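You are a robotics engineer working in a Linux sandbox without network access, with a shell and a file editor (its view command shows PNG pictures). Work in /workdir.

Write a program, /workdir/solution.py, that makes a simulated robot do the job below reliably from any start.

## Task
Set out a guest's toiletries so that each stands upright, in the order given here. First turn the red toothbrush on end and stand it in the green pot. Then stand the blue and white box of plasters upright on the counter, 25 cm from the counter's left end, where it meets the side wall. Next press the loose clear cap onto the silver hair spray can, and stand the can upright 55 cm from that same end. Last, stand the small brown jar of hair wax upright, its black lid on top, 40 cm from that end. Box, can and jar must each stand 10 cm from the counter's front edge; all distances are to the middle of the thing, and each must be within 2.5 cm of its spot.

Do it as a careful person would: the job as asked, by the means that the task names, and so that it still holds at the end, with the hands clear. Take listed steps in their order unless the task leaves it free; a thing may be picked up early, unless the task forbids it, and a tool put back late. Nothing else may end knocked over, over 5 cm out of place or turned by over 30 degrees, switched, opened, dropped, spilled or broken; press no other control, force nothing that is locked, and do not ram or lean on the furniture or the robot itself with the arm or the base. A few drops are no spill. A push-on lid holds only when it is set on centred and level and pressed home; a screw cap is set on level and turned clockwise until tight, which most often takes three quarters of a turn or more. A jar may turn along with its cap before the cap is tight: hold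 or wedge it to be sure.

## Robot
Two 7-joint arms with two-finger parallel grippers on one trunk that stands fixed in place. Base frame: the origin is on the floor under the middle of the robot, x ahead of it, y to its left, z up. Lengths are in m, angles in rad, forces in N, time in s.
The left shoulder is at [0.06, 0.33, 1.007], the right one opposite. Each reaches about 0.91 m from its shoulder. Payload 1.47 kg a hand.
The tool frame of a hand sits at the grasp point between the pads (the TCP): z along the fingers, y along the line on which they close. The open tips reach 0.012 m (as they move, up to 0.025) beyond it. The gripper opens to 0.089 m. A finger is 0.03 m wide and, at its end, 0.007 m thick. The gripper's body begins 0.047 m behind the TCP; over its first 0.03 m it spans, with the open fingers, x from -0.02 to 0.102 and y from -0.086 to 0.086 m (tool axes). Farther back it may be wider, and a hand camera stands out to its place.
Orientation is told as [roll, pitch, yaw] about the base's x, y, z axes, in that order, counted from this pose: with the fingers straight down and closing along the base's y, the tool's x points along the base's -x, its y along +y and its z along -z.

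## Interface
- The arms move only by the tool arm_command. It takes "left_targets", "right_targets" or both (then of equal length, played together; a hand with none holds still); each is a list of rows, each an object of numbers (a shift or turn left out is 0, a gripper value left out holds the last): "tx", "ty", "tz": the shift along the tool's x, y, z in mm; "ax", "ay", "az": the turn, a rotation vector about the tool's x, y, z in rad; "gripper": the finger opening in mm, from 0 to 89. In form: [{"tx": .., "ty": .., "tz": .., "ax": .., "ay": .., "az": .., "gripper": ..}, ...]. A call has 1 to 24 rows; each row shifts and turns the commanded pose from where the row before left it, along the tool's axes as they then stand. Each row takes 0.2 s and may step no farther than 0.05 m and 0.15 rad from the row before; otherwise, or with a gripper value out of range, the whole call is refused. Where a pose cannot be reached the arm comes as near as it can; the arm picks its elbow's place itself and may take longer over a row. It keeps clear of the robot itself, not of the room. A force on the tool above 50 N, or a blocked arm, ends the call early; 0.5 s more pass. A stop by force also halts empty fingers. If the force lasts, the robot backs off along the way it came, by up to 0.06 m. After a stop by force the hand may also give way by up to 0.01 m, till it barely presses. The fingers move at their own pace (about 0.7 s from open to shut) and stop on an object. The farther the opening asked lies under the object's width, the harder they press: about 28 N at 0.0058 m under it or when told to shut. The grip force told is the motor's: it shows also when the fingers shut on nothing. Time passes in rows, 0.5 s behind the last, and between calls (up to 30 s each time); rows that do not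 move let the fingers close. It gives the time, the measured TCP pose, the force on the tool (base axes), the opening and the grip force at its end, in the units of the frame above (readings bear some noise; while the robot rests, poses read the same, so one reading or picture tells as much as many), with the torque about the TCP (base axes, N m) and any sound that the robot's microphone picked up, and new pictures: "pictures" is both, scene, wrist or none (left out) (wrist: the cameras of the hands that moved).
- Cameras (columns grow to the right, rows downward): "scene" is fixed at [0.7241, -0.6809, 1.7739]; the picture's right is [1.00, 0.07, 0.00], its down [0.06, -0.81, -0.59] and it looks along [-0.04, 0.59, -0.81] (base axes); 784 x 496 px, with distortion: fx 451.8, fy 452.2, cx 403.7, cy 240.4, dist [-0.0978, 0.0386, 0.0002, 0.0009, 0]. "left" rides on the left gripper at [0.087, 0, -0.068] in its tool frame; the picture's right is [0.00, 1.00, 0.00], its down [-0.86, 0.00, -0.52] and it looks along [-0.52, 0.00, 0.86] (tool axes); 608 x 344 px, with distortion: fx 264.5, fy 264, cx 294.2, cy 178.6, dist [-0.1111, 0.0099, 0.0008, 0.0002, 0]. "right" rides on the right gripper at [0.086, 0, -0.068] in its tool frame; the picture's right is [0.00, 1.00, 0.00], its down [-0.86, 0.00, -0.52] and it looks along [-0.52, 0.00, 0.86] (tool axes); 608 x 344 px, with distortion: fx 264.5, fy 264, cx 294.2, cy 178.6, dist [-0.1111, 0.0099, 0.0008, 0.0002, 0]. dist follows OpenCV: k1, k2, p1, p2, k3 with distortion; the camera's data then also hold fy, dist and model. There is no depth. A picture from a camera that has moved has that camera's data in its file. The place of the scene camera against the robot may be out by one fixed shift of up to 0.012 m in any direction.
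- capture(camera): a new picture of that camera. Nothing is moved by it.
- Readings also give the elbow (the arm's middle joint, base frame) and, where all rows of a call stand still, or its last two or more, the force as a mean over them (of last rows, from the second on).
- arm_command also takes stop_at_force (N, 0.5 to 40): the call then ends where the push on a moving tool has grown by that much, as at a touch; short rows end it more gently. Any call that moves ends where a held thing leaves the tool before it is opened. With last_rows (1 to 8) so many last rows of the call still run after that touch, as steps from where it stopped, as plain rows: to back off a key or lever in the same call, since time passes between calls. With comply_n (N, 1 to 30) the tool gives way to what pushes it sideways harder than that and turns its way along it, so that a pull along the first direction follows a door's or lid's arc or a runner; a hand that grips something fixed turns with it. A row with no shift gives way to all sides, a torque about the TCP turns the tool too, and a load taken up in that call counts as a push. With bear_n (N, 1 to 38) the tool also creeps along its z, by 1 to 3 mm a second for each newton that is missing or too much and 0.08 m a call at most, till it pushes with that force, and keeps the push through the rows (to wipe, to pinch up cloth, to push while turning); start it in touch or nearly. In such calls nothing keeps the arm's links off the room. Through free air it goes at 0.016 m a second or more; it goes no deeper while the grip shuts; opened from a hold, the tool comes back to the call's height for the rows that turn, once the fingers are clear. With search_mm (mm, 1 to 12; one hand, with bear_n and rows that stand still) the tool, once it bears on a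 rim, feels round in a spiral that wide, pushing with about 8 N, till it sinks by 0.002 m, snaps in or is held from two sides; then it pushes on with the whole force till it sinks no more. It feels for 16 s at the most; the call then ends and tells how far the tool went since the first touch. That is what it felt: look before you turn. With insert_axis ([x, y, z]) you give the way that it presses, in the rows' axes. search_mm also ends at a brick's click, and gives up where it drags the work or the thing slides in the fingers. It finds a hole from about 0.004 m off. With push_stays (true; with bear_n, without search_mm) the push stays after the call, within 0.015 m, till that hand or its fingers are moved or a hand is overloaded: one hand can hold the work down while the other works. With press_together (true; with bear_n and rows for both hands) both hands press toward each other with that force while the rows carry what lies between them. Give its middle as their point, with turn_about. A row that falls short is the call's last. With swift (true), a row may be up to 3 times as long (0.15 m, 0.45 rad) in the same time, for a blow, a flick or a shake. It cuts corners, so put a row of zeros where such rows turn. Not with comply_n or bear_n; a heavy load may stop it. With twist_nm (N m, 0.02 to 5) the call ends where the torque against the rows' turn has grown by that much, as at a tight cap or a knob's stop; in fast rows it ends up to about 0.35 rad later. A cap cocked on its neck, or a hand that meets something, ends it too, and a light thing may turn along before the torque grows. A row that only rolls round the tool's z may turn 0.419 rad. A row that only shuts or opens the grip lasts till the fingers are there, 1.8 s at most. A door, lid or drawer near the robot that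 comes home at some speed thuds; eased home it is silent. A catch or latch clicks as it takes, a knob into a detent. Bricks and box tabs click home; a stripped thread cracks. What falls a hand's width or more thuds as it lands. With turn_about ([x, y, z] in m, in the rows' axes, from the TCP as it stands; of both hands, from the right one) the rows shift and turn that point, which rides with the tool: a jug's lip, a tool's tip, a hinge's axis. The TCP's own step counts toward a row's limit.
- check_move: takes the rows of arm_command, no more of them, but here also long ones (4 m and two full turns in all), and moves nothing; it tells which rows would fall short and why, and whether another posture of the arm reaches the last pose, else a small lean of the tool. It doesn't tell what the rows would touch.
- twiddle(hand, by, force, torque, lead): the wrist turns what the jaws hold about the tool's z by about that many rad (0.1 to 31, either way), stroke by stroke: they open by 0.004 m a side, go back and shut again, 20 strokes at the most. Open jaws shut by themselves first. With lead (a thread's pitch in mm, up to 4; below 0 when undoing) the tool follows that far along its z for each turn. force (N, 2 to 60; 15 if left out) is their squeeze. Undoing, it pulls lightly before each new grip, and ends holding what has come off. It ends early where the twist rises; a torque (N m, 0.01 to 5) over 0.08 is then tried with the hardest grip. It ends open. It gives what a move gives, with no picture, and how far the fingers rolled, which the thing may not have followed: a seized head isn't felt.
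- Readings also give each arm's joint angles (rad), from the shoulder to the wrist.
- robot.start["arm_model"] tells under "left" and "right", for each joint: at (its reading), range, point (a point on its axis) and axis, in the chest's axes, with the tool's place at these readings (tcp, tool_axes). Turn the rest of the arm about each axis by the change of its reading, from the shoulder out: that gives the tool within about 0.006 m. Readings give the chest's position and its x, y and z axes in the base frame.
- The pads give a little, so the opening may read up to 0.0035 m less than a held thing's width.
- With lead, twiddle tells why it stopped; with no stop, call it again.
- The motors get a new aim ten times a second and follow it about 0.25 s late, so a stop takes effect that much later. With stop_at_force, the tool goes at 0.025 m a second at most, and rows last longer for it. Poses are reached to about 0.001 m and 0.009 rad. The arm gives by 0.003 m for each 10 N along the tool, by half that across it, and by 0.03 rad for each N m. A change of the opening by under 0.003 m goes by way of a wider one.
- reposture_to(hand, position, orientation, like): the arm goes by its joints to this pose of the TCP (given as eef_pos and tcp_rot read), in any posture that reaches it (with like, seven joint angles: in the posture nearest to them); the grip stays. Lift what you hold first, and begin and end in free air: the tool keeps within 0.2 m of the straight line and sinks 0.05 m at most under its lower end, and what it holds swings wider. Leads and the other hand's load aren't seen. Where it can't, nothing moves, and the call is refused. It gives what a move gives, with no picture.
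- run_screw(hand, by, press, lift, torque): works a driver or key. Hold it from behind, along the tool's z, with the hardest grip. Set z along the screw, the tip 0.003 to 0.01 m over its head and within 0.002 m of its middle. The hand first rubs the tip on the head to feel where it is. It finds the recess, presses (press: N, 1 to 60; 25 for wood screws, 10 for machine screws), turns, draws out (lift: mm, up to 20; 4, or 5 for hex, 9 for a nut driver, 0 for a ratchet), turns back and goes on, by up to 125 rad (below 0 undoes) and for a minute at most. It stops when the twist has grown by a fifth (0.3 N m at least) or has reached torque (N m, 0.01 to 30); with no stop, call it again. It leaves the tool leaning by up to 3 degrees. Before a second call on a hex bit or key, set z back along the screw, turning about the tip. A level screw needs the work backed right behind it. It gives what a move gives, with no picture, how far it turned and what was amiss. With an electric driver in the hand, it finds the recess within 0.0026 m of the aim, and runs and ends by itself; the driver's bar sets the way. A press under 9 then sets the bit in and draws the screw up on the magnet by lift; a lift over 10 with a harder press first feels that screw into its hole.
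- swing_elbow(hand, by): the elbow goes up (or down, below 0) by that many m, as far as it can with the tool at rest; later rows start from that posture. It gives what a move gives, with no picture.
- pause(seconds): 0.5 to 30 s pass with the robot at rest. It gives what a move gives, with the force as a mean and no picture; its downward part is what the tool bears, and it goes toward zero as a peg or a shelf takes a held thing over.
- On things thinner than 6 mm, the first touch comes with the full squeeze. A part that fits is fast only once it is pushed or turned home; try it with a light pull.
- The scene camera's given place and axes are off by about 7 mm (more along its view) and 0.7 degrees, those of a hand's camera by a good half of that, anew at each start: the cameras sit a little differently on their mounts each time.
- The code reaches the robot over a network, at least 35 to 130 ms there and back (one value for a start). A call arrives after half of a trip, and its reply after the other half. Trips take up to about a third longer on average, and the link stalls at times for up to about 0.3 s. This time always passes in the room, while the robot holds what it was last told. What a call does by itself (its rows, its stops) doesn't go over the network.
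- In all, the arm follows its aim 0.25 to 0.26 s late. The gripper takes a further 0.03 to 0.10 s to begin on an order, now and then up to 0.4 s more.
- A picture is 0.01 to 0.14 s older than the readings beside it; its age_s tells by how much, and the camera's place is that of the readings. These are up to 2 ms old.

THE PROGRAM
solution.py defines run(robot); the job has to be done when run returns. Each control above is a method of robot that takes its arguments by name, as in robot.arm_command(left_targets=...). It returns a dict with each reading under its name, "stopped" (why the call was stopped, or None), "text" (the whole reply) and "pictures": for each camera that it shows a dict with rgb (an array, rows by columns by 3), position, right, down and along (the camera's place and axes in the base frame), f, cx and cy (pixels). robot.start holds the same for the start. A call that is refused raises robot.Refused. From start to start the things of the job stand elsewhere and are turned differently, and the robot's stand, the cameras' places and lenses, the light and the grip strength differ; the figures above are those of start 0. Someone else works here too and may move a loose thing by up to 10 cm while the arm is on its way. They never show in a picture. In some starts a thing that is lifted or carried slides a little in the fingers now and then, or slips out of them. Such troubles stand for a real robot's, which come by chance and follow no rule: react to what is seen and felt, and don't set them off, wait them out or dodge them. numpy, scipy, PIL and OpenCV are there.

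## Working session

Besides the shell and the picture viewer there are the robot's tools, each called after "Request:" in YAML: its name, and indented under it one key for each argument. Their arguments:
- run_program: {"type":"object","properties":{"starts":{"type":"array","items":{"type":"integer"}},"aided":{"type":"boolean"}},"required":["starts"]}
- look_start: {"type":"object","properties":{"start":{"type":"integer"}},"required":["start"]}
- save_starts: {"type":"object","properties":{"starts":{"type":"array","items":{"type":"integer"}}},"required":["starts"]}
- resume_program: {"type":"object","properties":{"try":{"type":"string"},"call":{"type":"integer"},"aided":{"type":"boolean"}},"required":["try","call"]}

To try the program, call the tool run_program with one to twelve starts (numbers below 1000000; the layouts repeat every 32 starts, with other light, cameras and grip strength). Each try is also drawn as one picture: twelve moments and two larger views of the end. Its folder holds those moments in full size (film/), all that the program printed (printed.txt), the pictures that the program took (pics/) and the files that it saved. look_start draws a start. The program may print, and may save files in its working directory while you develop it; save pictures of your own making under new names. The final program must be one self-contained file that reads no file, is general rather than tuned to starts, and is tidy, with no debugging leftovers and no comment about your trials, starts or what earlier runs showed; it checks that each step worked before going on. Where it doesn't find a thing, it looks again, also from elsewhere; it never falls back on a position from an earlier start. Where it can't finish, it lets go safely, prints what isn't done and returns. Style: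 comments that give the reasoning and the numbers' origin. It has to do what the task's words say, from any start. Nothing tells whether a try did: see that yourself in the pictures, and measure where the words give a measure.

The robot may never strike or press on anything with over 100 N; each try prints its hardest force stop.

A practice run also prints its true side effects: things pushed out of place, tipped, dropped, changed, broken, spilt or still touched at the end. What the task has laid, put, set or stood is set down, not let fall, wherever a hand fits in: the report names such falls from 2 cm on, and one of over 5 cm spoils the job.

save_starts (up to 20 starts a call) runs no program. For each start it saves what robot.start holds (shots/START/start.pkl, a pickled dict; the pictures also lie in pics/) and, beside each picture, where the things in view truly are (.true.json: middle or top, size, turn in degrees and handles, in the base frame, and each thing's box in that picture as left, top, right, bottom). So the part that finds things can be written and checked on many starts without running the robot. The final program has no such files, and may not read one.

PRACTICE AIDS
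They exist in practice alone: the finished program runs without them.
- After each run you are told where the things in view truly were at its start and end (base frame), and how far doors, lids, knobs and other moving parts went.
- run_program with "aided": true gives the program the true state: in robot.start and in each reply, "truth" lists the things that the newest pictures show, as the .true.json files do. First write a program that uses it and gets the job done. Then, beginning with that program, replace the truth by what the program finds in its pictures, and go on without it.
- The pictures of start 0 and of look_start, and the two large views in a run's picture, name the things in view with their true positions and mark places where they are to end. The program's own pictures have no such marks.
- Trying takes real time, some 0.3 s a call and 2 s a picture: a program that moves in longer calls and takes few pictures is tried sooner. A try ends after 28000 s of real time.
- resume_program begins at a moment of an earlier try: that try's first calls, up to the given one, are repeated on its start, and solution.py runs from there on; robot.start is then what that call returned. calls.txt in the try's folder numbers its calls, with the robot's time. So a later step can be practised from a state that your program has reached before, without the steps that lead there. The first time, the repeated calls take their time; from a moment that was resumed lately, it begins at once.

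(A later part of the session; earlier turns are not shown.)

```bash
cd /workdir; mkdir -p dev; cat > dev/summ.py <<'E'
import json,pickle,sys,glob
for i in range(32):
    T={}
    for c in ['scene','left','right']:
        for t in json.load(open(f'shots/{i}/pics/000_{c}.true.json'))['things']:
            T.setdefault(t['name'],t)
    s=pickle.load(open(f'shots/{i}/start.pkl','rb'))
    print('---',i,s['left_eef_pos'],s['right_eef_pos'],s['left_tcp_rot'],s['right_tcp_rot'],s['chest position'],s['pictures']['scene']['position'])
    for n,t in T.items():
        if n in('spray button',):continue
        print('  ',n,t.get('centre',t.get('top')),t.get('size'),t.get('yaw'),t.get('tilt'),t.get('foot_top_z'),t.get('handles',''))
E
python3 dev/summ.py
```

```text
--- 0 [0.3619, 0.1497, 1.1852] [0.3409, -0.1922, 1.2274] [0.0, 0.0, 0.0] [0.0, 0.0, 0.0] [0.0, -0.0, 1.007] [ 0.7241 -0.6809  1.7739]
   toothbrush [0.555, -0.188, 0.824] [0.19, 0.015, 0.017] -165.0 0 [0.816, 0.833] [[0.592, -0.178, 0.82]]
   toothbrush pot [0.521, -0.435, 0.822] [0.056, 0.056] 84.0 None None 
   box of plasters [0.568, 0.338, 0.868] [0.072, 0.026, 0.105] -40.0 0 [0.816, 0.921] 
   short counter [0.815, 0.17, 0.816] [0.58, 0.74] -90.0 None None 
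   hair spray can [0.645, -0.111, 0.91] [0.046, 0.046, 0.188] -167.0 0 [0.816, 1.004] 
   hair wax tin [0.63, 0.08, 0.85] [0.052, 0.052, 0.068] -90.0 0 [0.816, 0.884] 
   wax tin lid [0.63, 0.08, 0.88] [0.056, 0.056, 0.016] -90.0 0 [0.872, 0.888] 
   hair spray cap [0.63, 0.18, 0.846] [0.052, 0.052, 0.06] -90.0 0 [0.816, 0.876] 
--- 1 [0.3655, 0.1406, 1.1948] [0.3733, -0.1187, 1.1637] [0.0, 0.0, 0.0] [0.0, 0.0, 0.0] [-0.0, -0.0, 1.0069] [ 0.669  -1.325   1.7528]
   toothbrush [0.47, -0.477, 0.824] [0.19, 0.015, 0.017] 96.0 0 [0.816, 0.833] [[0.474, -0.515, 0.82]]
   toothbrush pot [0.525, -0.303, 0.822] [0.056, 0.056] 18.0 None None 
   box of plasters [0.409, 0.427, 0.868] [0.072, 0.026, 0.105] -40.0 0 [0.816, 0.921] 
   short counter [0.765, 0.17, 0.816] [0.58, 0.74] -90.0 None None 
   hair spray can [0.552, -0.012, 0.91] [0.046, 0.046, 0.188] -64.0 0 [0.816, 1.004] 
   hair wax tin [0.58, 0.08, 0.85] [0.052, 0.052, 0.068] -90.0 0 [0.816, 0.884] 
   wax tin lid [0.58, 0.08, 0.88] [0.056, 0.056, 0.016] -90.0 0 [0.872, 0.888] 
   hair spray cap [0.58, 0.18, 0.846] [0.052, 0.052, 0.06] -90.0 0 [0.816, 0.876] 
--- 2 [0.3588, 0.1573, 1.1649] [0.3649, -0.1415, 1.1515] [0.0, 0.0, 0.0] [0.0, 0.0, 0.0] [0.0001, 0.0, 1.007] [ 0.6597 -0.826   1.5357]
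   toothbrush [0.51, -0.4, 0.824] [0.19, 0.015, 0.017] -159.0 0 [0.816, 0.833] [[0.545, -0.387, 0.82]]
   toothbrush pot [0.508, -0.21, 0.822] [0.056, 0.056] 59.0 None None 
   box of plasters [0.524, 0.403, 0.868] [0.072, 0.026, 0.105] -40.0 0 [0.816, 0.921] 
   short counter [0.765, 0.22, 0.816] [0.58, 0.74] -90.0 None None 
   hair spray can [0.396, 0.011, 0.91] [0.046, 0.046, 0.188] 91.0 0 [0.816, 1.004] 
   hair wax tin [0.58, 0.13, 0.85] [0.052, 0.052, 0.068] -90.0 0 [0.816, 0.884] 
   wax tin lid [0.58, 0.13, 0.88] [0.056, 0.056, 0.016] -90.0 0 [0.872, 0.888] 
   hair spray cap [0.58, 0.23, 0.846] [0.052, 0.052, 0.06] -90.0 0 [0.816, 0.876] 
--- 3 [0.3305, 0.2099, 1.1513] [0.3823, -0.0852, 1.1422] [0.0, 0.0, 0.0] [0.0, 0.0, 0.0] [0.0, -0.0001, 1.0069] [ 0.9648 -0.8104  1.4982]
   toothbrush [0.521, -0.362, 0.824] [0.19, 0.015, 0.017] -90.0 0 [0.816, 0.833] [[0.521, -0.324, 0.82]]
   toothbrush pot [0.432, -0.2, 0.822] [0.056, 0.056] 109.0 None None 
   box of plasters [0.561, 0.476, 0.868] [0.072, 0.026, 0.105] -40.0 0 [0.816, 0.921] 
   short counter [0.765, 0.22, 0.816] [0.58, 0.74] -90.0 None None 
   hair spray can [0.503, 0.109, 0.91] [0.046, 0.046, 0.188] 73.0 0 [0.816, 1.004] 
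   hair wax tin [0.58, 0.13, 0.85] [0.052, 0.052, 0.068] -90.0 0 [0.816, 0.884] 
   wax tin lid [0.58, 0.13, 0.88] [0.056, 0.056, 0.016] -90.0 0 [0.872, 0.888] 
   hair spray cap [0.58, 0.23, 0.846] [0.052, 0.052, 0.06] -90.0 0 [0.816, 0.876] 
--- 4 [0.313, 0.2352, 1.2098] [0.3766, -0.1069, 1.1682] [0.0, 0.0, 0.0] [0.0, 0.0, 0.0] [-0.0001, -0.0001, 1.007] [ 0.4534 -1.0424  1.7273]
   toothbrush [0.574, -0.319, 0.824] [0.19, 0.015, 0.017] 39.0 0 [0.816, 0.833] [[0.544, -0.343, 0.82]]
   toothbrush pot [0.535, -0.159, 0.822] [0.056, 0.056] 32.0 None None 
   box of plasters [0.411, 0.365, 0.868] [0.072, 0.026, 0.105] -40.0 0 [0.816, 0.921] 
   short counter [0.765, 0.27, 0.816] [0.58, 0.74] -90.0 None None 
   hair spray can [0.493, 0.071, 0.91] [0.046, 0.046, 0.188] -133.0 0 [0.816, 1.004] 
   hair wax tin [0.58, 0.18, 0.85] [0.052, 0.052, 0.068] -90.0 0 [0.816, 0.884] 
   wax tin lid [0.58, 0.18, 0.88] [0.056, 0.056, 0.016] -90.0 0 [0.872, 0.888] 
   hair spray cap [0.58, 0.28, 0.846] [0.052, 0.052, 0.06] -90.0 0 [0.816, 0.876] 
--- 5 [0.2515, 0.1987, 1.2208] [0.3192, -0.0211, 1.1488] [0.0, 0.0, 0.0] [0.0, 0.0, 0.002] [0.0001, 0.0001, 1.007] [ 0.7101 -1.0369  1.8027]
   toothbrush [0.473, -0.275, 0.824] [0.19, 0.015, 0.017] 163.0 0 [0.816, 0.833] [[0.509, -0.286, 0.82]]
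   box of plasters [0.528, 0.422, 0.868] [0.072, 0.026, 0.105] -40.0 0 [0.816, 0.921] 
   short counter [0.765, 0.27, 0.816] [0.58, 0.74] -90.0 None None 
   hair spray can [0.426, 0.073, 0.91] [0.046, 0.046, 0.188] -43.0 0 [0.816, 1.004] 
   hair wax tin [0.58, 0.18, 0.85] [0.052, 0.052, 0.068] -90.0 0 [0.816, 0.884] 
   toothbrush pot [0.44, -0.084, 0.866] [0.078, 0.076, 0.1] -156.0 0 [0.816, 0.916] 
   wax tin lid [0.58, 0.18, 0.88] [0.056, 0.056, 0.016] -90.0 0 [0.872, 0.888] 
--- 6 [0.303, 0.2482, 1.1672] [0.3191, -0.0295, 1.2411] [0.0, 0.0, 0.0] [0.0, 0.0, 0.0] [-0.0001, 0.0, 1.0068] [ 0.3836 -1.2452  2.0084]
   toothbrush [0.386, -0.061, 0.824] [0.19, 0.015, 0.017] 63.0 0 [0.816, 0.833] [[0.369, -0.095, 0.82]]
   toothbrush pot [0.525, -0.042, 0.822] [0.056, 0.056] 68.0 None None 
   box of plasters [0.475, 0.381, 0.868] [0.072, 0.026, 0.105] -40.0 0 [0.816, 0.921] 
   short counter [0.715, 0.27, 0.816] [0.58, 0.74] -90.0 None None 
   hair spray can [0.537, 0.052, 0.91] [0.046, 0.046, 0.188] 179.0 0 [0.816, 1.004] 
   hair wax tin [0.53, 0.18, 0.85] [0.052, 0.052, 0.068] -90.0 0 [0.816, 0.884] 
   wax tin lid [0.53, 0.18, 0.88] [0.056, 0.056, 0.016] -90.0 0 [0.872, 0.888] 
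   hair spray cap [0.53, 0.28, 0.846] [0.052, 0.052, 0.06] -90.0 0 [0.816, 0.876] 
--- 7 [0.3675, 0.1357, 1.235] [0.3641, -0.144, 1.2445] [0.0, 0.0, 0.0] [0.0, 0.0, 0.0] [0.0, 0.0, 1.007] [ 0.8265 -0.7606  1.6389]
   toothbrush [0.518, -0.35, 0.824] [0.19, 0.015, 0.017] -113.0 0 [0.816, 0.833] [[0.532, -0.315, 0.82]]
   toothbrush pot [0.647, -0.33, 0.822] [0.056, 0.056] -77.0 None None 
   box of plasters [0.568, 0.36, 0.868] [0.072, 0.026, 0.105] -40.0 0 [0.816, 0.921] 
   short counter [0.815, 0.17, 0.816] [0.58, 0.74] -90.0 None None 
   hair spray can [0.464, -0.047, 0.91] [0.046, 0.046, 0.188] 118.0 0 [0.816, 1.004] 
   hair wax tin [0.63, 0.08, 0.85] [0.052, 0.052, 0.068] -90.0 0 [0.816, 0.884] 
   wax tin lid [0.63, 0.08, 0.88] [0.056, 0.056, 0.016] -90.0 0 [0.872, 0.888] 
--- 8 [0.3865, 0.2542, 1.1669] [0.3823, -0.0844, 1.1394] [0.0, 0.0, 0.0] [0.0, 0.0, 0.0] [-0.0002, 0.0, 1.0068] [ 0.6661 -0.8323  1.5125]
   toothbrush [0.448, -0.154, 0.824] [0.19, 0.015, 0.017] 24.0 0 [0.816, 0.833] [[0.413, -0.17, 0.82]]
   toothbrush pot [0.543, -0.419, 0.822] [0.056, 0.056] 127.0 None None 
   box of plasters [0.542, 0.31, 0.868] [0.072, 0.026, 0.105] -40.0 0 [0.816, 0.921] 
   short counter [0.765, 0.17, 0.816] [0.58, 0.74] -90.0 None None 
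   hair spray can [0.41, 0.073, 0.91] [0.046, 0.046, 0.188] 25.0 0 [0.816, 1.004] 
   hair wax tin [0.58, 0.08, 0.85] [0.052, 0.052, 0.068] -90.0 0 [0.816, 0.884] 
   wax tin lid [0.58, 0.08, 0.88] [0.056, 0.056, 0.016] -90.0 0 [0.872, 0.888] 
   hair spray cap [0.58, 0.18, 0.846] [0.052, 0.052, 0.06] -90.0 0 [0.816, 0.876] 
--- 9 [0.3531, 0.1692, 1.2374] [0.3596, -0.1547, 1.1573] [0.0, 0.0, 0.0] [0.0, 0.0, 0.0] [-0.0001, 0.0001, 1.0069] [ 0.8979 -1.4381  2.0515]
   toothbrush [0.498, -0.327, 0.824] [0.19, 0.015, 0.017] -74.0 0 [0.816, 0.833] [[0.487, -0.291, 0.82]]
   toothbrush pot [0.613, -0.361, 0.822] [0.056, 0.056] -141.0 None None 
   box of plasters [0.482, 0.391, 0.868] [0.072, 0.026, 0.105] -40.0 0 [0.816, 0.921] 
   short counter [0.815, 0.17, 0.816] [0.58, 0.74] -90.0 None None 
   hair spray can [0.606, -0.11, 0.91] [0.046, 0.046, 0.188] -179.0 0 [0.816, 1.004] 
   hair wax tin [0.63, 0.08, 0.85] [0.052, 0.052, 0.068] -90.0 0 [0.816, 0.884] 
--- 10 [0.3443, 0.1861, 1.14] [0.3722, -0.1212, 1.244] [0.0, 0.0, -0.001] [0.0, 0.0, 0.0] [0.0001, -0.0, 1.0069] [ 0.5027 -0.895   1.9024]
   toothbrush [0.421, -0.072, 0.824] [0.19, 0.015, 0.017] 91.0 0 [0.816, 0.833] [[0.422, -0.11, 0.82]]
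   toothbrush pot [0.556, -0.305, 0.822] [0.056, 0.056] -171.0 None None 
   box of plasters [0.454, 0.41, 0.868] [0.072, 0.026, 0.105] -40.0 0 [0.816, 0.921] 
   short counter [0.765, 0.27, 0.816] [0.58, 0.74] -90.0 None None 
   hair spray can [0.621, -0.022, 0.91] [0.046, 0.046, 0.188] 98.0 0 [0.816, 1.004] 
   hair wax tin [0.58, 0.18, 0.85] [0.052, 0.052, 0.068] -90.0 0 [0.816, 0.884] 
   wax tin lid [0.58, 0.18, 0.88] [0.056, 0.056, 0.016] -90.0 0 [0.872, 0.888] 
   hair spray cap [0.58, 0.28, 0.846] [0.052, 0.052, 0.06] -90.0 0 [0.816, 0.876] 
--- 11 [0.3838, 0.2589, 1.2379] [0.385, -0.0714, 1.1518] [0.0, 0.0, 0.0] [0.0, 0.0, 0.0] [0.0, 0.0001, 1.007] [ 0.5974 -0.772   2.1087]
   toothbrush [0.583, -0.316, 0.824] [0.19, 0.015, 0.017] 121.0 0 [0.816, 0.833] [[0.602, -0.349, 0.82]]
   toothbrush pot [0.54, -0.142, 0.822] [0.056, 0.056] 129.0 None None 
   box of plasters [0.481, 0.218, 0.868] [0.072, 0.026, 0.105] -40.0 0 [0.816, 0.921] 
   short counter [0.765, 0.27, 0.816] [0.58, 0.74] -90.0 None None 
   hair spray can [0.49, 0.115, 0.91] [0.046, 0.046, 0.188] 143.0 0 [0.816, 1.004] 
   hair wax tin [0.58, 0.18, 0.85] [0.052, 0.052, 0.068] -90.0 0 [0.816, 0.884] 
   wax tin lid [0.58, 0.18, 0.88] [0.056, 0.056, 0.016] -90.0 0 [0.872, 0.888] 
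   hair spray cap [0.58, 0.28, 0.846] [0.052, 0.052, 0.06] -90.0 0 [0.816, 0.876] 
--- 12 [0.3279, 0.2147, 1.2402] [0.3144, -0.0615, 1.2395] [0.0, 0.0, 0.0] [0.0, 0.0, 0.0] [0.0, -0.0, 1.0071] [ 0.3198 -0.4566  1.7101]
   toothbrush [0.498, -0.113, 0.824] [0.19, 0.015, 0.017] 94.0 0 [0.816, 0.833] [[0.5, -0.151, 0.82]]
   toothbrush pot [0.636, -0.237, 0.822] [0.056, 0.056] -62.0 None None 
   box of plasters [0.651, 0.391, 0.868] [0.072, 0.026, 0.105] -40.0 0 [0.816, 0.921] 
   short counter [0.815, 0.27, 0.816] [0.58, 0.74] -90.0 None None 
   hair spray can [0.54, 0.025, 0.91] [0.046, 0.046, 0.188] 93.0 0 [0.816, 1.004] 
   hair wax tin [0.63, 0.18, 0.85] [0.052, 0.052, 0.068] -90.0 0 [0.816, 0.884] 
--- 13 [0.3389, 0.1967, 1.1574] [0.3752, -0.1124, 1.1625] [0.0, 0.0, 0.0] [0.0, 0.0, 0.0] [-0.0, 0.0002, 1.0072] [ 0.7616 -1.205   1.7794]
   toothbrush [0.438, -0.424, 0.824] [0.19, 0.015, 0.017] 96.0 0 [0.816, 0.833] [[0.442, -0.462, 0.82]]
   toothbrush pot [0.607, -0.209, 0.822] [0.056, 0.056] -28.0 None None 
   box of plasters [0.565, 0.319, 0.868] [0.072, 0.026, 0.105] -40.0 0 [0.816, 0.921] 
   short counter [0.765, 0.22, 0.816] [0.58, 0.74] -90.0 None None 
   hair spray can [0.446, 0.07, 0.91] [0.046, 0.046, 0.188] -54.0 0 [0.816, 1.004] 
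   hair wax tin [0.58, 0.13, 0.85] [0.052, 0.052, 0.068] -90.0 0 [0.816, 0.884] 
   wax tin lid [0.58, 0.13, 0.88] [0.056, 0.056, 0.016] -90.0 0 [0.872, 0.888] 
   hair spray cap [0.58, 0.23, 0.846] [0.052, 0.052, 0.06] -90.0 0 [0.816, 0.876] 
--- 14 [0.3383, 0.1971, 1.1576] [0.3645, -0.1435, 1.1963] [0.0, 0.0, 0.0] [0.0, 0.0, 0.0] [0.0001, -0.0, 1.007] [ 0.8022 -1.4201  2.0734]
   toothbrush [0.378, -0.376, 0.824] [0.19, 0.015, 0.017] -52.0 0 [0.816, 0.833] [[0.355, -0.346, 0.82]]
   box of plasters [0.356, 0.326, 0.868] [0.072, 0.026, 0.105] -40.0 0 [0.816, 0.921] 
   short counter [0.715, 0.22, 0.816] [0.58, 0.74] -90.0 None None 
   hair spray can [0.386, -0.037, 0.91] [0.046, 0.046, 0.188] 55.0 0 [0.816, 1.004] 
   hair wax tin [0.53, 0.13, 0.85] [0.052, 0.052, 0.068] -90.0 0 [0.816, 0.884] 
   wax tin lid [0.53, 0.13, 0.88] [0.056, 0.056, 0.016] -90.0 0 [0.872, 0.888] 
   hair spray cap [0.53, 0.23, 0.846] [0.052, 0.052, 0.06] -90.0 0 [0.816, 0.876] 
   toothbrush pot [0.517, -0.213, 0.866] [0.078, 0.076, 0.1] -175.0 0 [0.816, 0.916] 
--- 15 [0.2634, 0.1825, 1.2259] [0.3835, -0.0807, 1.2113] [0.0, 0.0, 0.0] [0.0, 0.0, 0.0] [0.0001, 0.0, 1.007] [ 0.6249 -0.6469  1.663 ]
   toothbrush [0.552, -0.143, 0.824] [0.19, 0.015, 0.017] -152.0 0 [0.816, 0.833] [[0.585, -0.125, 0.82]]
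   toothbrush pot [0.516, -0.31, 0.822] [0.056, 0.056] -89.0 None None 
   box of plasters [0.45, 0.177, 0.868] [0.072, 0.026, 0.105] -40.0 0 [0.816, 0.921] 
   short counter [0.765, 0.22, 0.816] [0.58, 0.74] -90.0 None None 
   hair spray can [0.497, 0.071, 0.91] [0.046, 0.046, 0.188] -19.0 0 [0.816, 1.004] 
   hair wax tin [0.58, 0.13, 0.85] [0.052, 0.052, 0.068] -90.0 0 [0.816, 0.884] 
   wax tin lid [0.58, 0.13, 0.88] [0.056, 0.056, 0.016] -90.0 0 [0.872, 0.888] 
--- 16 [0.3537, 0.1678, 1.1885] [0.3807, -0.0917, 1.2275] [0.0, 0.0, 0.0] [0.0, 0.0, 0.0] [0.0001, -0.0, 1.0068] [ 0.7413 -0.6052  1.7269]
   toothbrush [0.443, -0.217, 0.824] [0.19, 0.015, 0.017] -6.0 0 [0.816, 0.833] [[0.405, -0.213, 0.82]]
   toothbrush pot [0.52, -0.324, 0.822] [0.056, 0.056] 155.0 None None 
   box of plasters [0.492, 0.426, 0.868] [0.072, 0.026, 0.105] -40.0 0 [0.816, 0.921] 
   short counter [0.715, 0.22, 0.816] [0.58, 0.74] -90.0 None None 
   hair spray can [0.41, -0.013, 0.91] [0.046, 0.046, 0.188] -156.0 0 [0.816, 1.004] 
   hair wax tin [0.53, 0.13, 0.85] [0.052, 0.052, 0.068] -90.0 0 [0.816, 0.884] 
   wax tin lid [0.53, 0.13, 0.88] [0.056, 0.056, 0.016] -90.0 0 [0.872, 0.888] 
   hair spray cap [0.53, 0.23, 0.846] [0.052, 0.052, 0.06] -90.0 0 [0.816, 0.876] 
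--- 17 [0.3351, 0.2025, 1.1634] [0.3773, -0.1047, 1.2146] [0.0, 0.0, 0.0] [0.0, 0.0, 0.0] [0.0, -0.0001, 1.007] [ 0.5748 -1.3998  2.0336]
   toothbrush [0.47, -0.318, 0.824] [0.19, 0.015, 0.017] -175.0 0 [0.816, 0.833] [[0.508, -0.315, 0.82]]
   toothbrush pot [0.553, -0.206, 0.822] [0.056, 0.056] 160.0 None None 
   box of plasters [0.498, 0.451, 0.868] [0.072, 0.026, 0.105] -40.0 0 [0.816, 0.921] 
   short counter [0.765, 0.22, 0.816] [0.58, 0.74] -90.0 None None 
   hair spray can [0.632, 0.013, 0.91] [0.046, 0.046, 0.188] 93.0 0 [0.816, 1.004] 
   hair wax tin [0.58, 0.13, 0.85] [0.052, 0.052, 0.068] -90.0 0 [0.816, 0.884] 
   wax tin lid [0.58, 0.13, 0.88] [0.056, 0.056, 0.016] -90.0 0 [0.872, 0.888] 
   hair spray cap [0.58, 0.23, 0.846] [0.052, 0.052, 0.06] -90.0 0 [0.816, 0.876] 
--- 18 [0.3183, 0.2283, 1.217] [0.4581, -0.0652, 1.169] [0.0, 0.0, 0.0] [0.0, 0.0, 0.0] [-0.0, 0.0002, 1.0069] [ 0.6818 -0.5573  1.7171]
   toothbrush [0.573, -0.249, 0.824] [0.19, 0.015, 0.017] -148.0 0 [0.816, 0.833] [[0.605, -0.229, 0.82]]
   box of plasters [0.551, 0.391, 0.868] [0.072, 0.026, 0.105] -40.0 0 [0.816, 0.921] 
   short counter [0.815, 0.27, 0.816] [0.58, 0.74] -90.0 None None 
   hair spray can [0.452, 0.028, 0.91] [0.046, 0.046, 0.188] -80.0 0 [0.816, 1.004] 
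   hair wax tin [0.63, 0.18, 0.85] [0.052, 0.052, 0.068] -90.0 0 [0.816, 0.884] 
   toothbrush pot [0.609, -0.096, 0.866] [0.078, 0.076, 0.1] -145.0 0 [0.816, 0.916] 
   wax tin lid [0.63, 0.18, 0.88] [0.056, 0.056, 0.016] -90.0 0 [0.872, 0.888] 
--- 19 [0.307, 0.2432, 1.1818] [0.3146, -0.0612, 1.2325] [0.0, 0.0, 0.0] [0.0, 0.0, 0.0] [0.0001, -0.0, 1.007] [ 0.6683 -0.8423  1.564 ]
   toothbrush [0.533, -0.362, 0.824] [0.19, 0.015, 0.017] 119.0 0 [0.816, 0.833] [[0.551, -0.395, 0.82]]
   toothbrush pot [0.595, -0.191, 0.822] [0.056, 0.056] -157.0 None None 
   box of plasters [0.54, 0.501, 0.868] [0.072, 0.026, 0.105] -40.0 0 [0.816, 0.921] 
   short counter [0.765, 0.27, 0.816] [0.58, 0.74] -90.0 None None 
   hair spray can [0.527, 0.082, 0.91] [0.046, 0.046, 0.188] 70.0 0 [0.816, 1.004] 
   hair wax tin [0.58, 0.18, 0.85] [0.052, 0.052, 0.068] -90.0 0 [0.816, 0.884] 
   wax tin lid [0.58, 0.18, 0.88] [0.056, 0.056, 0.016] -90.0 0 [0.872, 0.888] 
   hair spray cap [0.58, 0.28, 0.846] [0.052, 0.052, 0.06] -90.0 0 [0.816, 0.876] 
--- 20 [0.3586, 0.1576, 1.1549] [0.369, -0.1302, 1.1772] [0.0, 0.0, 0.0] [0.0, 0.0, 0.0] [0.0001, -0.0002, 1.007] [ 0.6384 -0.7908  2.0264]
   toothbrush [0.474, -0.263, 0.824] [0.19, 0.015, 0.017] 114.0 0 [0.816, 0.833] [[0.489, -0.298, 0.82]]
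   toothbrush pot [0.601, -0.283, 0.822] [0.056, 0.056] 57.0 None None 
   box of plasters [0.416, 0.337, 0.868] [0.072, 0.026, 0.105] -40.0 0 [0.816, 0.921] 
   short counter [0.765, 0.22, 0.816] [0.58, 0.74] -90.0 None None 
   hair spray can [0.432, -0.004, 0.91] [0.046, 0.046, 0.188] -139.0 0 [0.816, 1.004] 
   hair wax tin [0.58, 0.13, 0.85] [0.052, 0.052, 0.068] -90.0 0 [0.816, 0.884] 
   wax tin lid [0.58, 0.13, 0.88] [0.056, 0.056, 0.016] -90.0 0 [0.872, 0.888] 
   hair spray cap [0.58, 0.23, 0.846] [0.052, 0.052, 0.06] -90.0 0 [0.816, 0.876] 
--- 21 [0.3407, 0.1931, 1.1461] [0.4586, -0.0614, 1.205] [0.0, 0.0, 0.0] [0.0, 0.0, 0.0] [0.0001, 0.0001, 1.0071] [ 0.7807 -1.3048  2.0349]
   toothbrush [0.442, -0.184, 0.824] [0.19, 0.015, 0.017] -65.0 0 [0.816, 0.833] [[0.426, -0.15, 0.82]]
   toothbrush pot [0.568, -0.051, 0.822] [0.056, 0.056] 175.0 None None 
   box of plasters [0.504, 0.253, 0.868] [0.072, 0.026, 0.105] -40.0 0 [0.816, 0.921] 
   short counter [0.765, 0.27, 0.816] [0.58, 0.74] -90.0 None None 
   hair spray can [0.51, 0.033, 0.91] [0.046, 0.046, 0.188] -167.0 0 [0.816, 1.004] 
   hair wax tin [0.58, 0.18, 0.85] [0.052, 0.052, 0.068] -90.0 0 [0.816, 0.884] 
   wax tin lid [0.58, 0.18, 0.88] [0.056, 0.056, 0.016] -90.0 0 [0.872, 0.888] 
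   hair spray cap [0.58, 0.28, 0.846] [0.052, 0.052, 0.06] -90.0 0 [0.816, 0.876] 
--- 22 [0.3582, 0.1582, 1.1527] [0.3747, -0.1133, 1.1368] [0.0, 0.0, 0.0] [0.0, 0.0, 0.0] [0.0, 0.0001, 1.007] [ 0.9031 -1.47    1.9235]
   toothbrush [0.467, -0.377, 0.824] [0.19, 0.015, 0.017] 78.0 0 [0.816, 0.833] [[0.459, -0.414, 0.82]]
   toothbrush pot [0.564, -0.278, 0.822] [0.056, 0.056] 101.0 None None 
   box of plasters [0.527, 0.397, 0.868] [0.072, 0.026, 0.105] -40.0 0 [0.816, 0.921] 
   short counter [0.715, 0.22, 0.816] [0.58, 0.74] -90.0 None None 
   hair spray can [0.433, -0.054, 0.91] [0.046, 0.046, 0.188] 82.0 0 [0.816, 1.004] 
   hair wax tin [0.53, 0.13, 0.85] [0.052, 0.052, 0.068] -90.0 0 [0.816, 0.884] 
   wax tin lid [0.53, 0.13, 0.88] [0.056, 0.056, 0.016] -90.0 0 [0.872, 0.888] 
   hair spray cap [0.53, 0.23, 0.846] [0.052, 0.052, 0.06] -90.0 0 [0.816, 0.876] 
--- 23 [0.3336, 0.3208, 1.1797] [0.3857, -0.0676, 1.2009] [0.0, 0.0, 0.0] [0.0, 0.0, 0.0] [0.0001, -0.0, 1.0071] [ 0.6628 -0.7069  1.4994]
   toothbrush [0.331, -0.076, 0.824] [0.19, 0.015, 0.017] 107.0 0 [0.816, 0.833] [[0.342, -0.112, 0.82]]
   toothbrush pot [0.498, -0.16, 0.822] [0.056, 0.056] -79.0 None None 
   box of plasters [0.579, 0.479, 0.868] [0.072, 0.026, 0.105] -40.0 0 [0.816, 0.921] 
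   short counter [0.665, 0.22, 0.816] [0.58, 0.74] -90.0 None None 
   hair spray can [0.396, 0.142, 0.91] [0.046, 0.046, 0.188] -107.0 0 [0.816, 1.004] 
   hair wax tin [0.48, 0.13, 0.85] [0.052, 0.052, 0.068] -90.0 0 [0.816, 0.884] 
   hair spray cap [0.48, 0.23, 0.846] [0.052, 0.052, 0.06] -90.0 0 [0.816, 0.876] 
   wax tin lid [0.48, 0.13, 0.88] [0.056, 0.056, 0.016] -90.0 0 [0.872, 0.888] 
--- 24 [0.3358, 0.2016, 1.2397] [0.3807, -0.0911, 1.1683] [0.0, 0.0, 0.0] [-0.002, -0.002, 0.0] [-0.0, 0.0001, 1.007] [ 0.0892 -1.4187  1.9004]
   toothbrush [0.422, -0.329, 0.824] [0.19, 0.015, 0.017] -86.0 0 [0.816, 0.833] [[0.419, -0.291, 0.82]]
   toothbrush pot [0.585, -0.424, 0.822] [0.056, 0.056] 99.0 None None 
   box of plasters [0.692, 0.487, 0.868] [0.072, 0.026, 0.105] -40.0 0 [0.816, 0.921] 
   short counter [0.765, 0.22, 0.816] [0.58, 0.74] -90.0 None None 
   hair spray can [0.508, -0.02, 0.91] [0.046, 0.046, 0.188] -130.0 0 [0.816, 1.004] 
   hair wax tin [0.58, 0.13, 0.85] [0.052, 0.052, 0.068] -90.0 0 [0.816, 0.884] 
   wax tin lid [0.58, 0.13, 0.88] [0.056, 0.056, 0.016] -90.0 0 [0.872, 0.888] 
--- 25 [0.3523, 0.1705, 1.1733] [0.3595, -0.1553, 1.1518] [0.0, 0.0, 0.0] [0.0, 0.0, 0.0] [-0.0001, -0.0001, 1.0069] [ 0.4157 -0.7915  1.4703]
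   toothbrush [0.405, -0.147, 0.824] [0.19, 0.015, 0.017] 91.0 0 [0.816, 0.833] [[0.406, -0.185, 0.82]]
   toothbrush pot [0.409, -0.368, 0.822] [0.056, 0.056] 78.0 None None 
   box of plasters [0.414, 0.21, 0.868] [0.072, 0.026, 0.105] -40.0 0 [0.816, 0.921] 
   short counter [0.715, 0.22, 0.816] [0.58, 0.74] -90.0 None None 
   hair spray can [0.575, -0.067, 0.91] [0.046, 0.046, 0.188] -10.0 0 [0.816, 1.004] 
   hair wax tin [0.53, 0.13, 0.85] [0.052, 0.052, 0.068] -90.0 0 [0.816, 0.884] 
   wax tin lid [0.53, 0.13, 0.88] [0.056, 0.056, 0.016] -90.0 0 [0.872, 0.888] 
   hair spray cap [0.53, 0.23, 0.846] [0.052, 0.052, 0.06] -90.0 0 [0.816, 0.876] 
--- 26 [0.3659, 0.14, 1.1744] [0.3424, -0.1894, 1.2441] [0.0, 0.0, 0.0] [0.002, 0.0, 0.0] [-0.0001, 0.0001, 1.0071] [ 0.6388 -1.1157  1.9603]
   toothbrush [0.535, -0.418, 0.824] [0.19, 0.015, 0.017] 94.0 0 [0.816, 0.833] [[0.537, -0.456, 0.82]]
   toothbrush pot [0.391, -0.282, 0.822] [0.056, 0.056] 89.0 None None 
   box of plasters [0.357, 0.392, 0.868] [0.072, 0.026, 0.105] -40.0 0 [0.816, 0.921] 
   short counter [0.715, 0.17, 0.816] [0.58, 0.74] -90.0 None None 
   hair spray can [0.572, -0.106, 0.91] [0.046, 0.046, 0.188] 5.0 0 [0.816, 1.004] 
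   hair wax tin [0.53, 0.08, 0.85] [0.052, 0.052, 0.068] -90.0 0 [0.816, 0.884] 
   wax tin lid [0.53, 0.08, 0.88] [0.056, 0.056, 0.016] -90.0 0 [0.872, 0.888] 
   hair spray cap [0.53, 0.18, 0.846] [0.052, 0.052, 0.06] -90.0 0 [0.816, 0.876] 
--- 27 [0.3526, 0.1703, 1.2172] [0.3446, -0.1858, 1.1685] [0.0, 0.0, 0.0] [0.0, 0.0, 0.0] [-0.0002, 0.0001, 1.0071] [ 0.4874 -0.7537  1.7206]
   toothbrush [0.465, -0.421, 0.824] [0.19, 0.015, 0.017] 63.0 0 [0.816, 0.833] [[0.448, -0.455, 0.82]]
   box of plasters [0.551, 0.385, 0.868] [0.072, 0.026, 0.105] -40.0 0 [0.816, 0.921] 
   short counter [0.765, 0.17, 0.816] [0.58, 0.74] -90.0 None None 
   hair spray can [0.404, -0.105, 0.91] [0.046, 0.046, 0.188] -34.0 0 [0.816, 1.004] 
   hair wax tin [0.58, 0.08, 0.85] [0.052, 0.052, 0.068] -90.0 0 [0.816, 0.884] 
   toothbrush pot [0.453, -0.233, 0.866] [0.078, 0.076, 0.1] -125.0 0 [0.816, 0.916] 
   wax tin lid [0.58, 0.08, 0.88] [0.056, 0.056, 0.016] -90.0 0 [0.872, 0.888] 
   hair spray cap [0.58, 0.18, 0.846] [0.052, 0.052, 0.06] -90.0 0 [0.816, 0.876] 
--- 28 [0.3669, 0.137, 1.1486] [0.3686, -0.1318, 1.1702] [0.0, 0.0, 0.0] [0.0, 0.0, 0.0] [-0.0001, 0.0, 1.0069] [ 0.6145 -0.6654  1.6194]
   toothbrush [0.53, -0.158, 0.824] [0.19, 0.015, 0.017] 3.0 0 [0.816, 0.833] [[0.492, -0.16, 0.82]]
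   toothbrush pot [0.665, -0.321, 0.823] [0.056, 0.056] 174.0 None None 
   box of plasters [0.525, 0.144, 0.868] [0.072, 0.026, 0.105] -40.0 0 [0.816, 0.921] 
   short counter [0.815, 0.17, 0.816] [0.58, 0.74] -90.0 None None 
   hair spray can [0.5, -0.088, 0.91] [0.046, 0.046, 0.188] 143.0 0 [0.816, 1.004] 
   hair wax tin [0.63, 0.08, 0.85] [0.052, 0.052, 0.068] -90.0 0 [0.816, 0.884] 
   wax tin lid [0.63, 0.08, 0.88] [0.056, 0.056, 0.016] -90.0 0 [0.872, 0.888] 
   hair spray cap [0.63, 0.18, 0.846] [0.052, 0.052, 0.06] -90.0 0 [0.816, 0.876] 
--- 29 [0.3137, 0.2344, 1.1828] [0.3827, -0.0839, 1.1604] [0.0, 0.0, 0.0] [0.0, 0.0, 0.0] [0.0, 0.0, 1.0069] [ 0.5179 -1.4197  1.9586]
   toothbrush [0.497, -0.31, 0.824] [0.19, 0.015, 0.017] 165.0 0 [0.816, 0.833] [[0.534, -0.32, 0.82]]
   toothbrush pot [0.597, -0.094, 0.822] [0.056, 0.056] 39.0 None None 
   box of plasters [0.559, 0.492, 0.868] [0.072, 0.026, 0.105] -40.0 0 [0.816, 0.921] 
   short counter [0.765, 0.22, 0.816] [0.58, 0.74] -90.0 None None 
   hair spray can [0.565, 0.056, 0.91] [0.046, 0.046, 0.188] 154.0 0 [0.816, 1.004] 
   hair wax tin [0.58, 0.13, 0.85] [0.052, 0.052, 0.068] -90.0 0 [0.816, 0.884] 
   wax tin lid [0.58, 0.13, 0.88] [0.056, 0.056, 0.016] -90.0 0 [0.872, 0.888] 
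   hair spray cap [0.58, 0.23, 0.846] [0.052, 0.052, 0.06] -90.0 0 [0.816, 0.876] 
--- 30 [0.3405, 0.1933, 1.2273] [0.3653, -0.1411, 1.1861] [0.0, 0.0, 0.0] [0.0, 0.0, 0.0] [-0.0001, 0.0001, 1.0069] [ 0.6409 -0.9881  1.9248]
   toothbrush [0.444, -0.19, 0.824] [0.19, 0.015, 0.017] -94.0 0 [0.816, 0.833] [[0.447, -0.152, 0.82]]
   toothbrush pot [0.447, -0.392, 0.822] [0.056, 0.056] -121.0 None None 
   box of plasters [0.492, 0.326, 0.868] [0.072, 0.026, 0.105] -40.0 0 [0.816, 0.921] 
   short counter [0.715, 0.22, 0.816] [0.58, 0.74] -90.0 None None 
   hair spray can [0.503, -0.062, 0.91] [0.046, 0.046, 0.188] 87.0 0 [0.816, 1.004] 
   hair wax tin [0.53, 0.13, 0.85] [0.052, 0.052, 0.068] -90.0 0 [0.816, 0.884] 
   wax tin lid [0.53, 0.13, 0.88] [0.056, 0.056, 0.016] -90.0 0 [0.872, 0.888] 
   hair spray cap [0.53, 0.23, 0.846] [0.052, 0.052, 0.06] -90.0 0 [0.816, 0.876] 
--- 31 [0.3389, 0.1962, 1.204] [0.3763, -0.1088, 1.1678] [0.0, 0.0, 0.0] [0.0, 0.0, 0.0] [0.0002, -0.0, 1.007] [ 0.2832 -1.2924  1.979 ]
   toothbrush [0.401, -0.127, 0.824] [0.19, 0.015, 0.017] 95.0 0 [0.816, 0.833] [[0.404, -0.165, 0.82]]
   toothbrush pot [0.541, -0.156, 0.822] [0.056, 0.056] -124.0 None None 
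   box of plasters [0.582, 0.486, 0.868] [0.072, 0.026, 0.105] -40.0 0 [0.816, 0.921] 
   short counter [0.765, 0.27, 0.816] [0.58, 0.74] -90.0 None None 
   hair spray can [0.535, 0.011, 0.91] [0.046, 0.046, 0.188] -137.0 0 [0.816, 1.004] 
   hair wax tin [0.58, 0.18, 0.85] [0.052, 0.052, 0.068] -90.0 0 [0.816, 0.884] 
   wax tin lid [0.58, 0.18, 0.88] [0.056, 0.056, 0.016] -90.0 0 [0.872, 0.888] 
   hair spray cap [0.58, 0.28, 0.846] [0.052, 0.052, 0.06] -90.0 0 [0.816, 0.876] 
```

```bash
cd /workdir; cat > dev/mont.py <<'E'
import sys,cv2,numpy as np
def mont(files,out,cols,scale=1.0,labels=None):
    ims=[cv2.imread(f) if isinstance(f,str) else f for f in files]
    ims=[cv2.resize(i,None,fx=scale,fy=scale,interpolation=cv2.INTER_AREA if scale<1 else cv2.INTER_CUBIC) for i in ims]
    h=max(i.shape[0] for i in ims);w=max(i.shape[1] for i in ims)
    rows=(len(ims)+cols-1)//cols
    M=np.zeros((rows*h,cols*w,3),np.uint8)
    for k,i in enumerate(ims):
        r,c=divmod(k,cols);M[r*h:r*h+i.shape[0],c*w:c*w+i.shape[1]]=i
        if labels: cv2.putText(M,str(labels[k]),(c*w+4,r*h+16),0,0.55,(0,255,255),2)
    cv2.imwrite(out,M)
if __name__=='__main__':
    out=sys.argv[1];cols=int(sys.argv[2]);sc=float(sys.argv[3])
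    mont(sys.argv[4:],out,cols,sc,[f.split('/')[-3] if 'shots' in f else f.split('/')[-1] for f in sys.argv[4:]])
E
python3 dev/mont.py dev/m1.png 3 0.8 $(for i in 1 2 3 4 5 6 7 8 9; do echo shots/$i/pics/000_scene.png; done)
python3 dev/mont.py dev/m2.png 3 1 $(for i in 1 2 3 4 5 6 7 8 9; do echo shots/$i/pics/000_left.png; done)
python3 dev/mont.py dev/m3.png 3 1 $(for i in 1 2 3 4 5 6 7 8 9; do echo shots/$i/pics/000_right.png; done)
```

```text
(no output)
```

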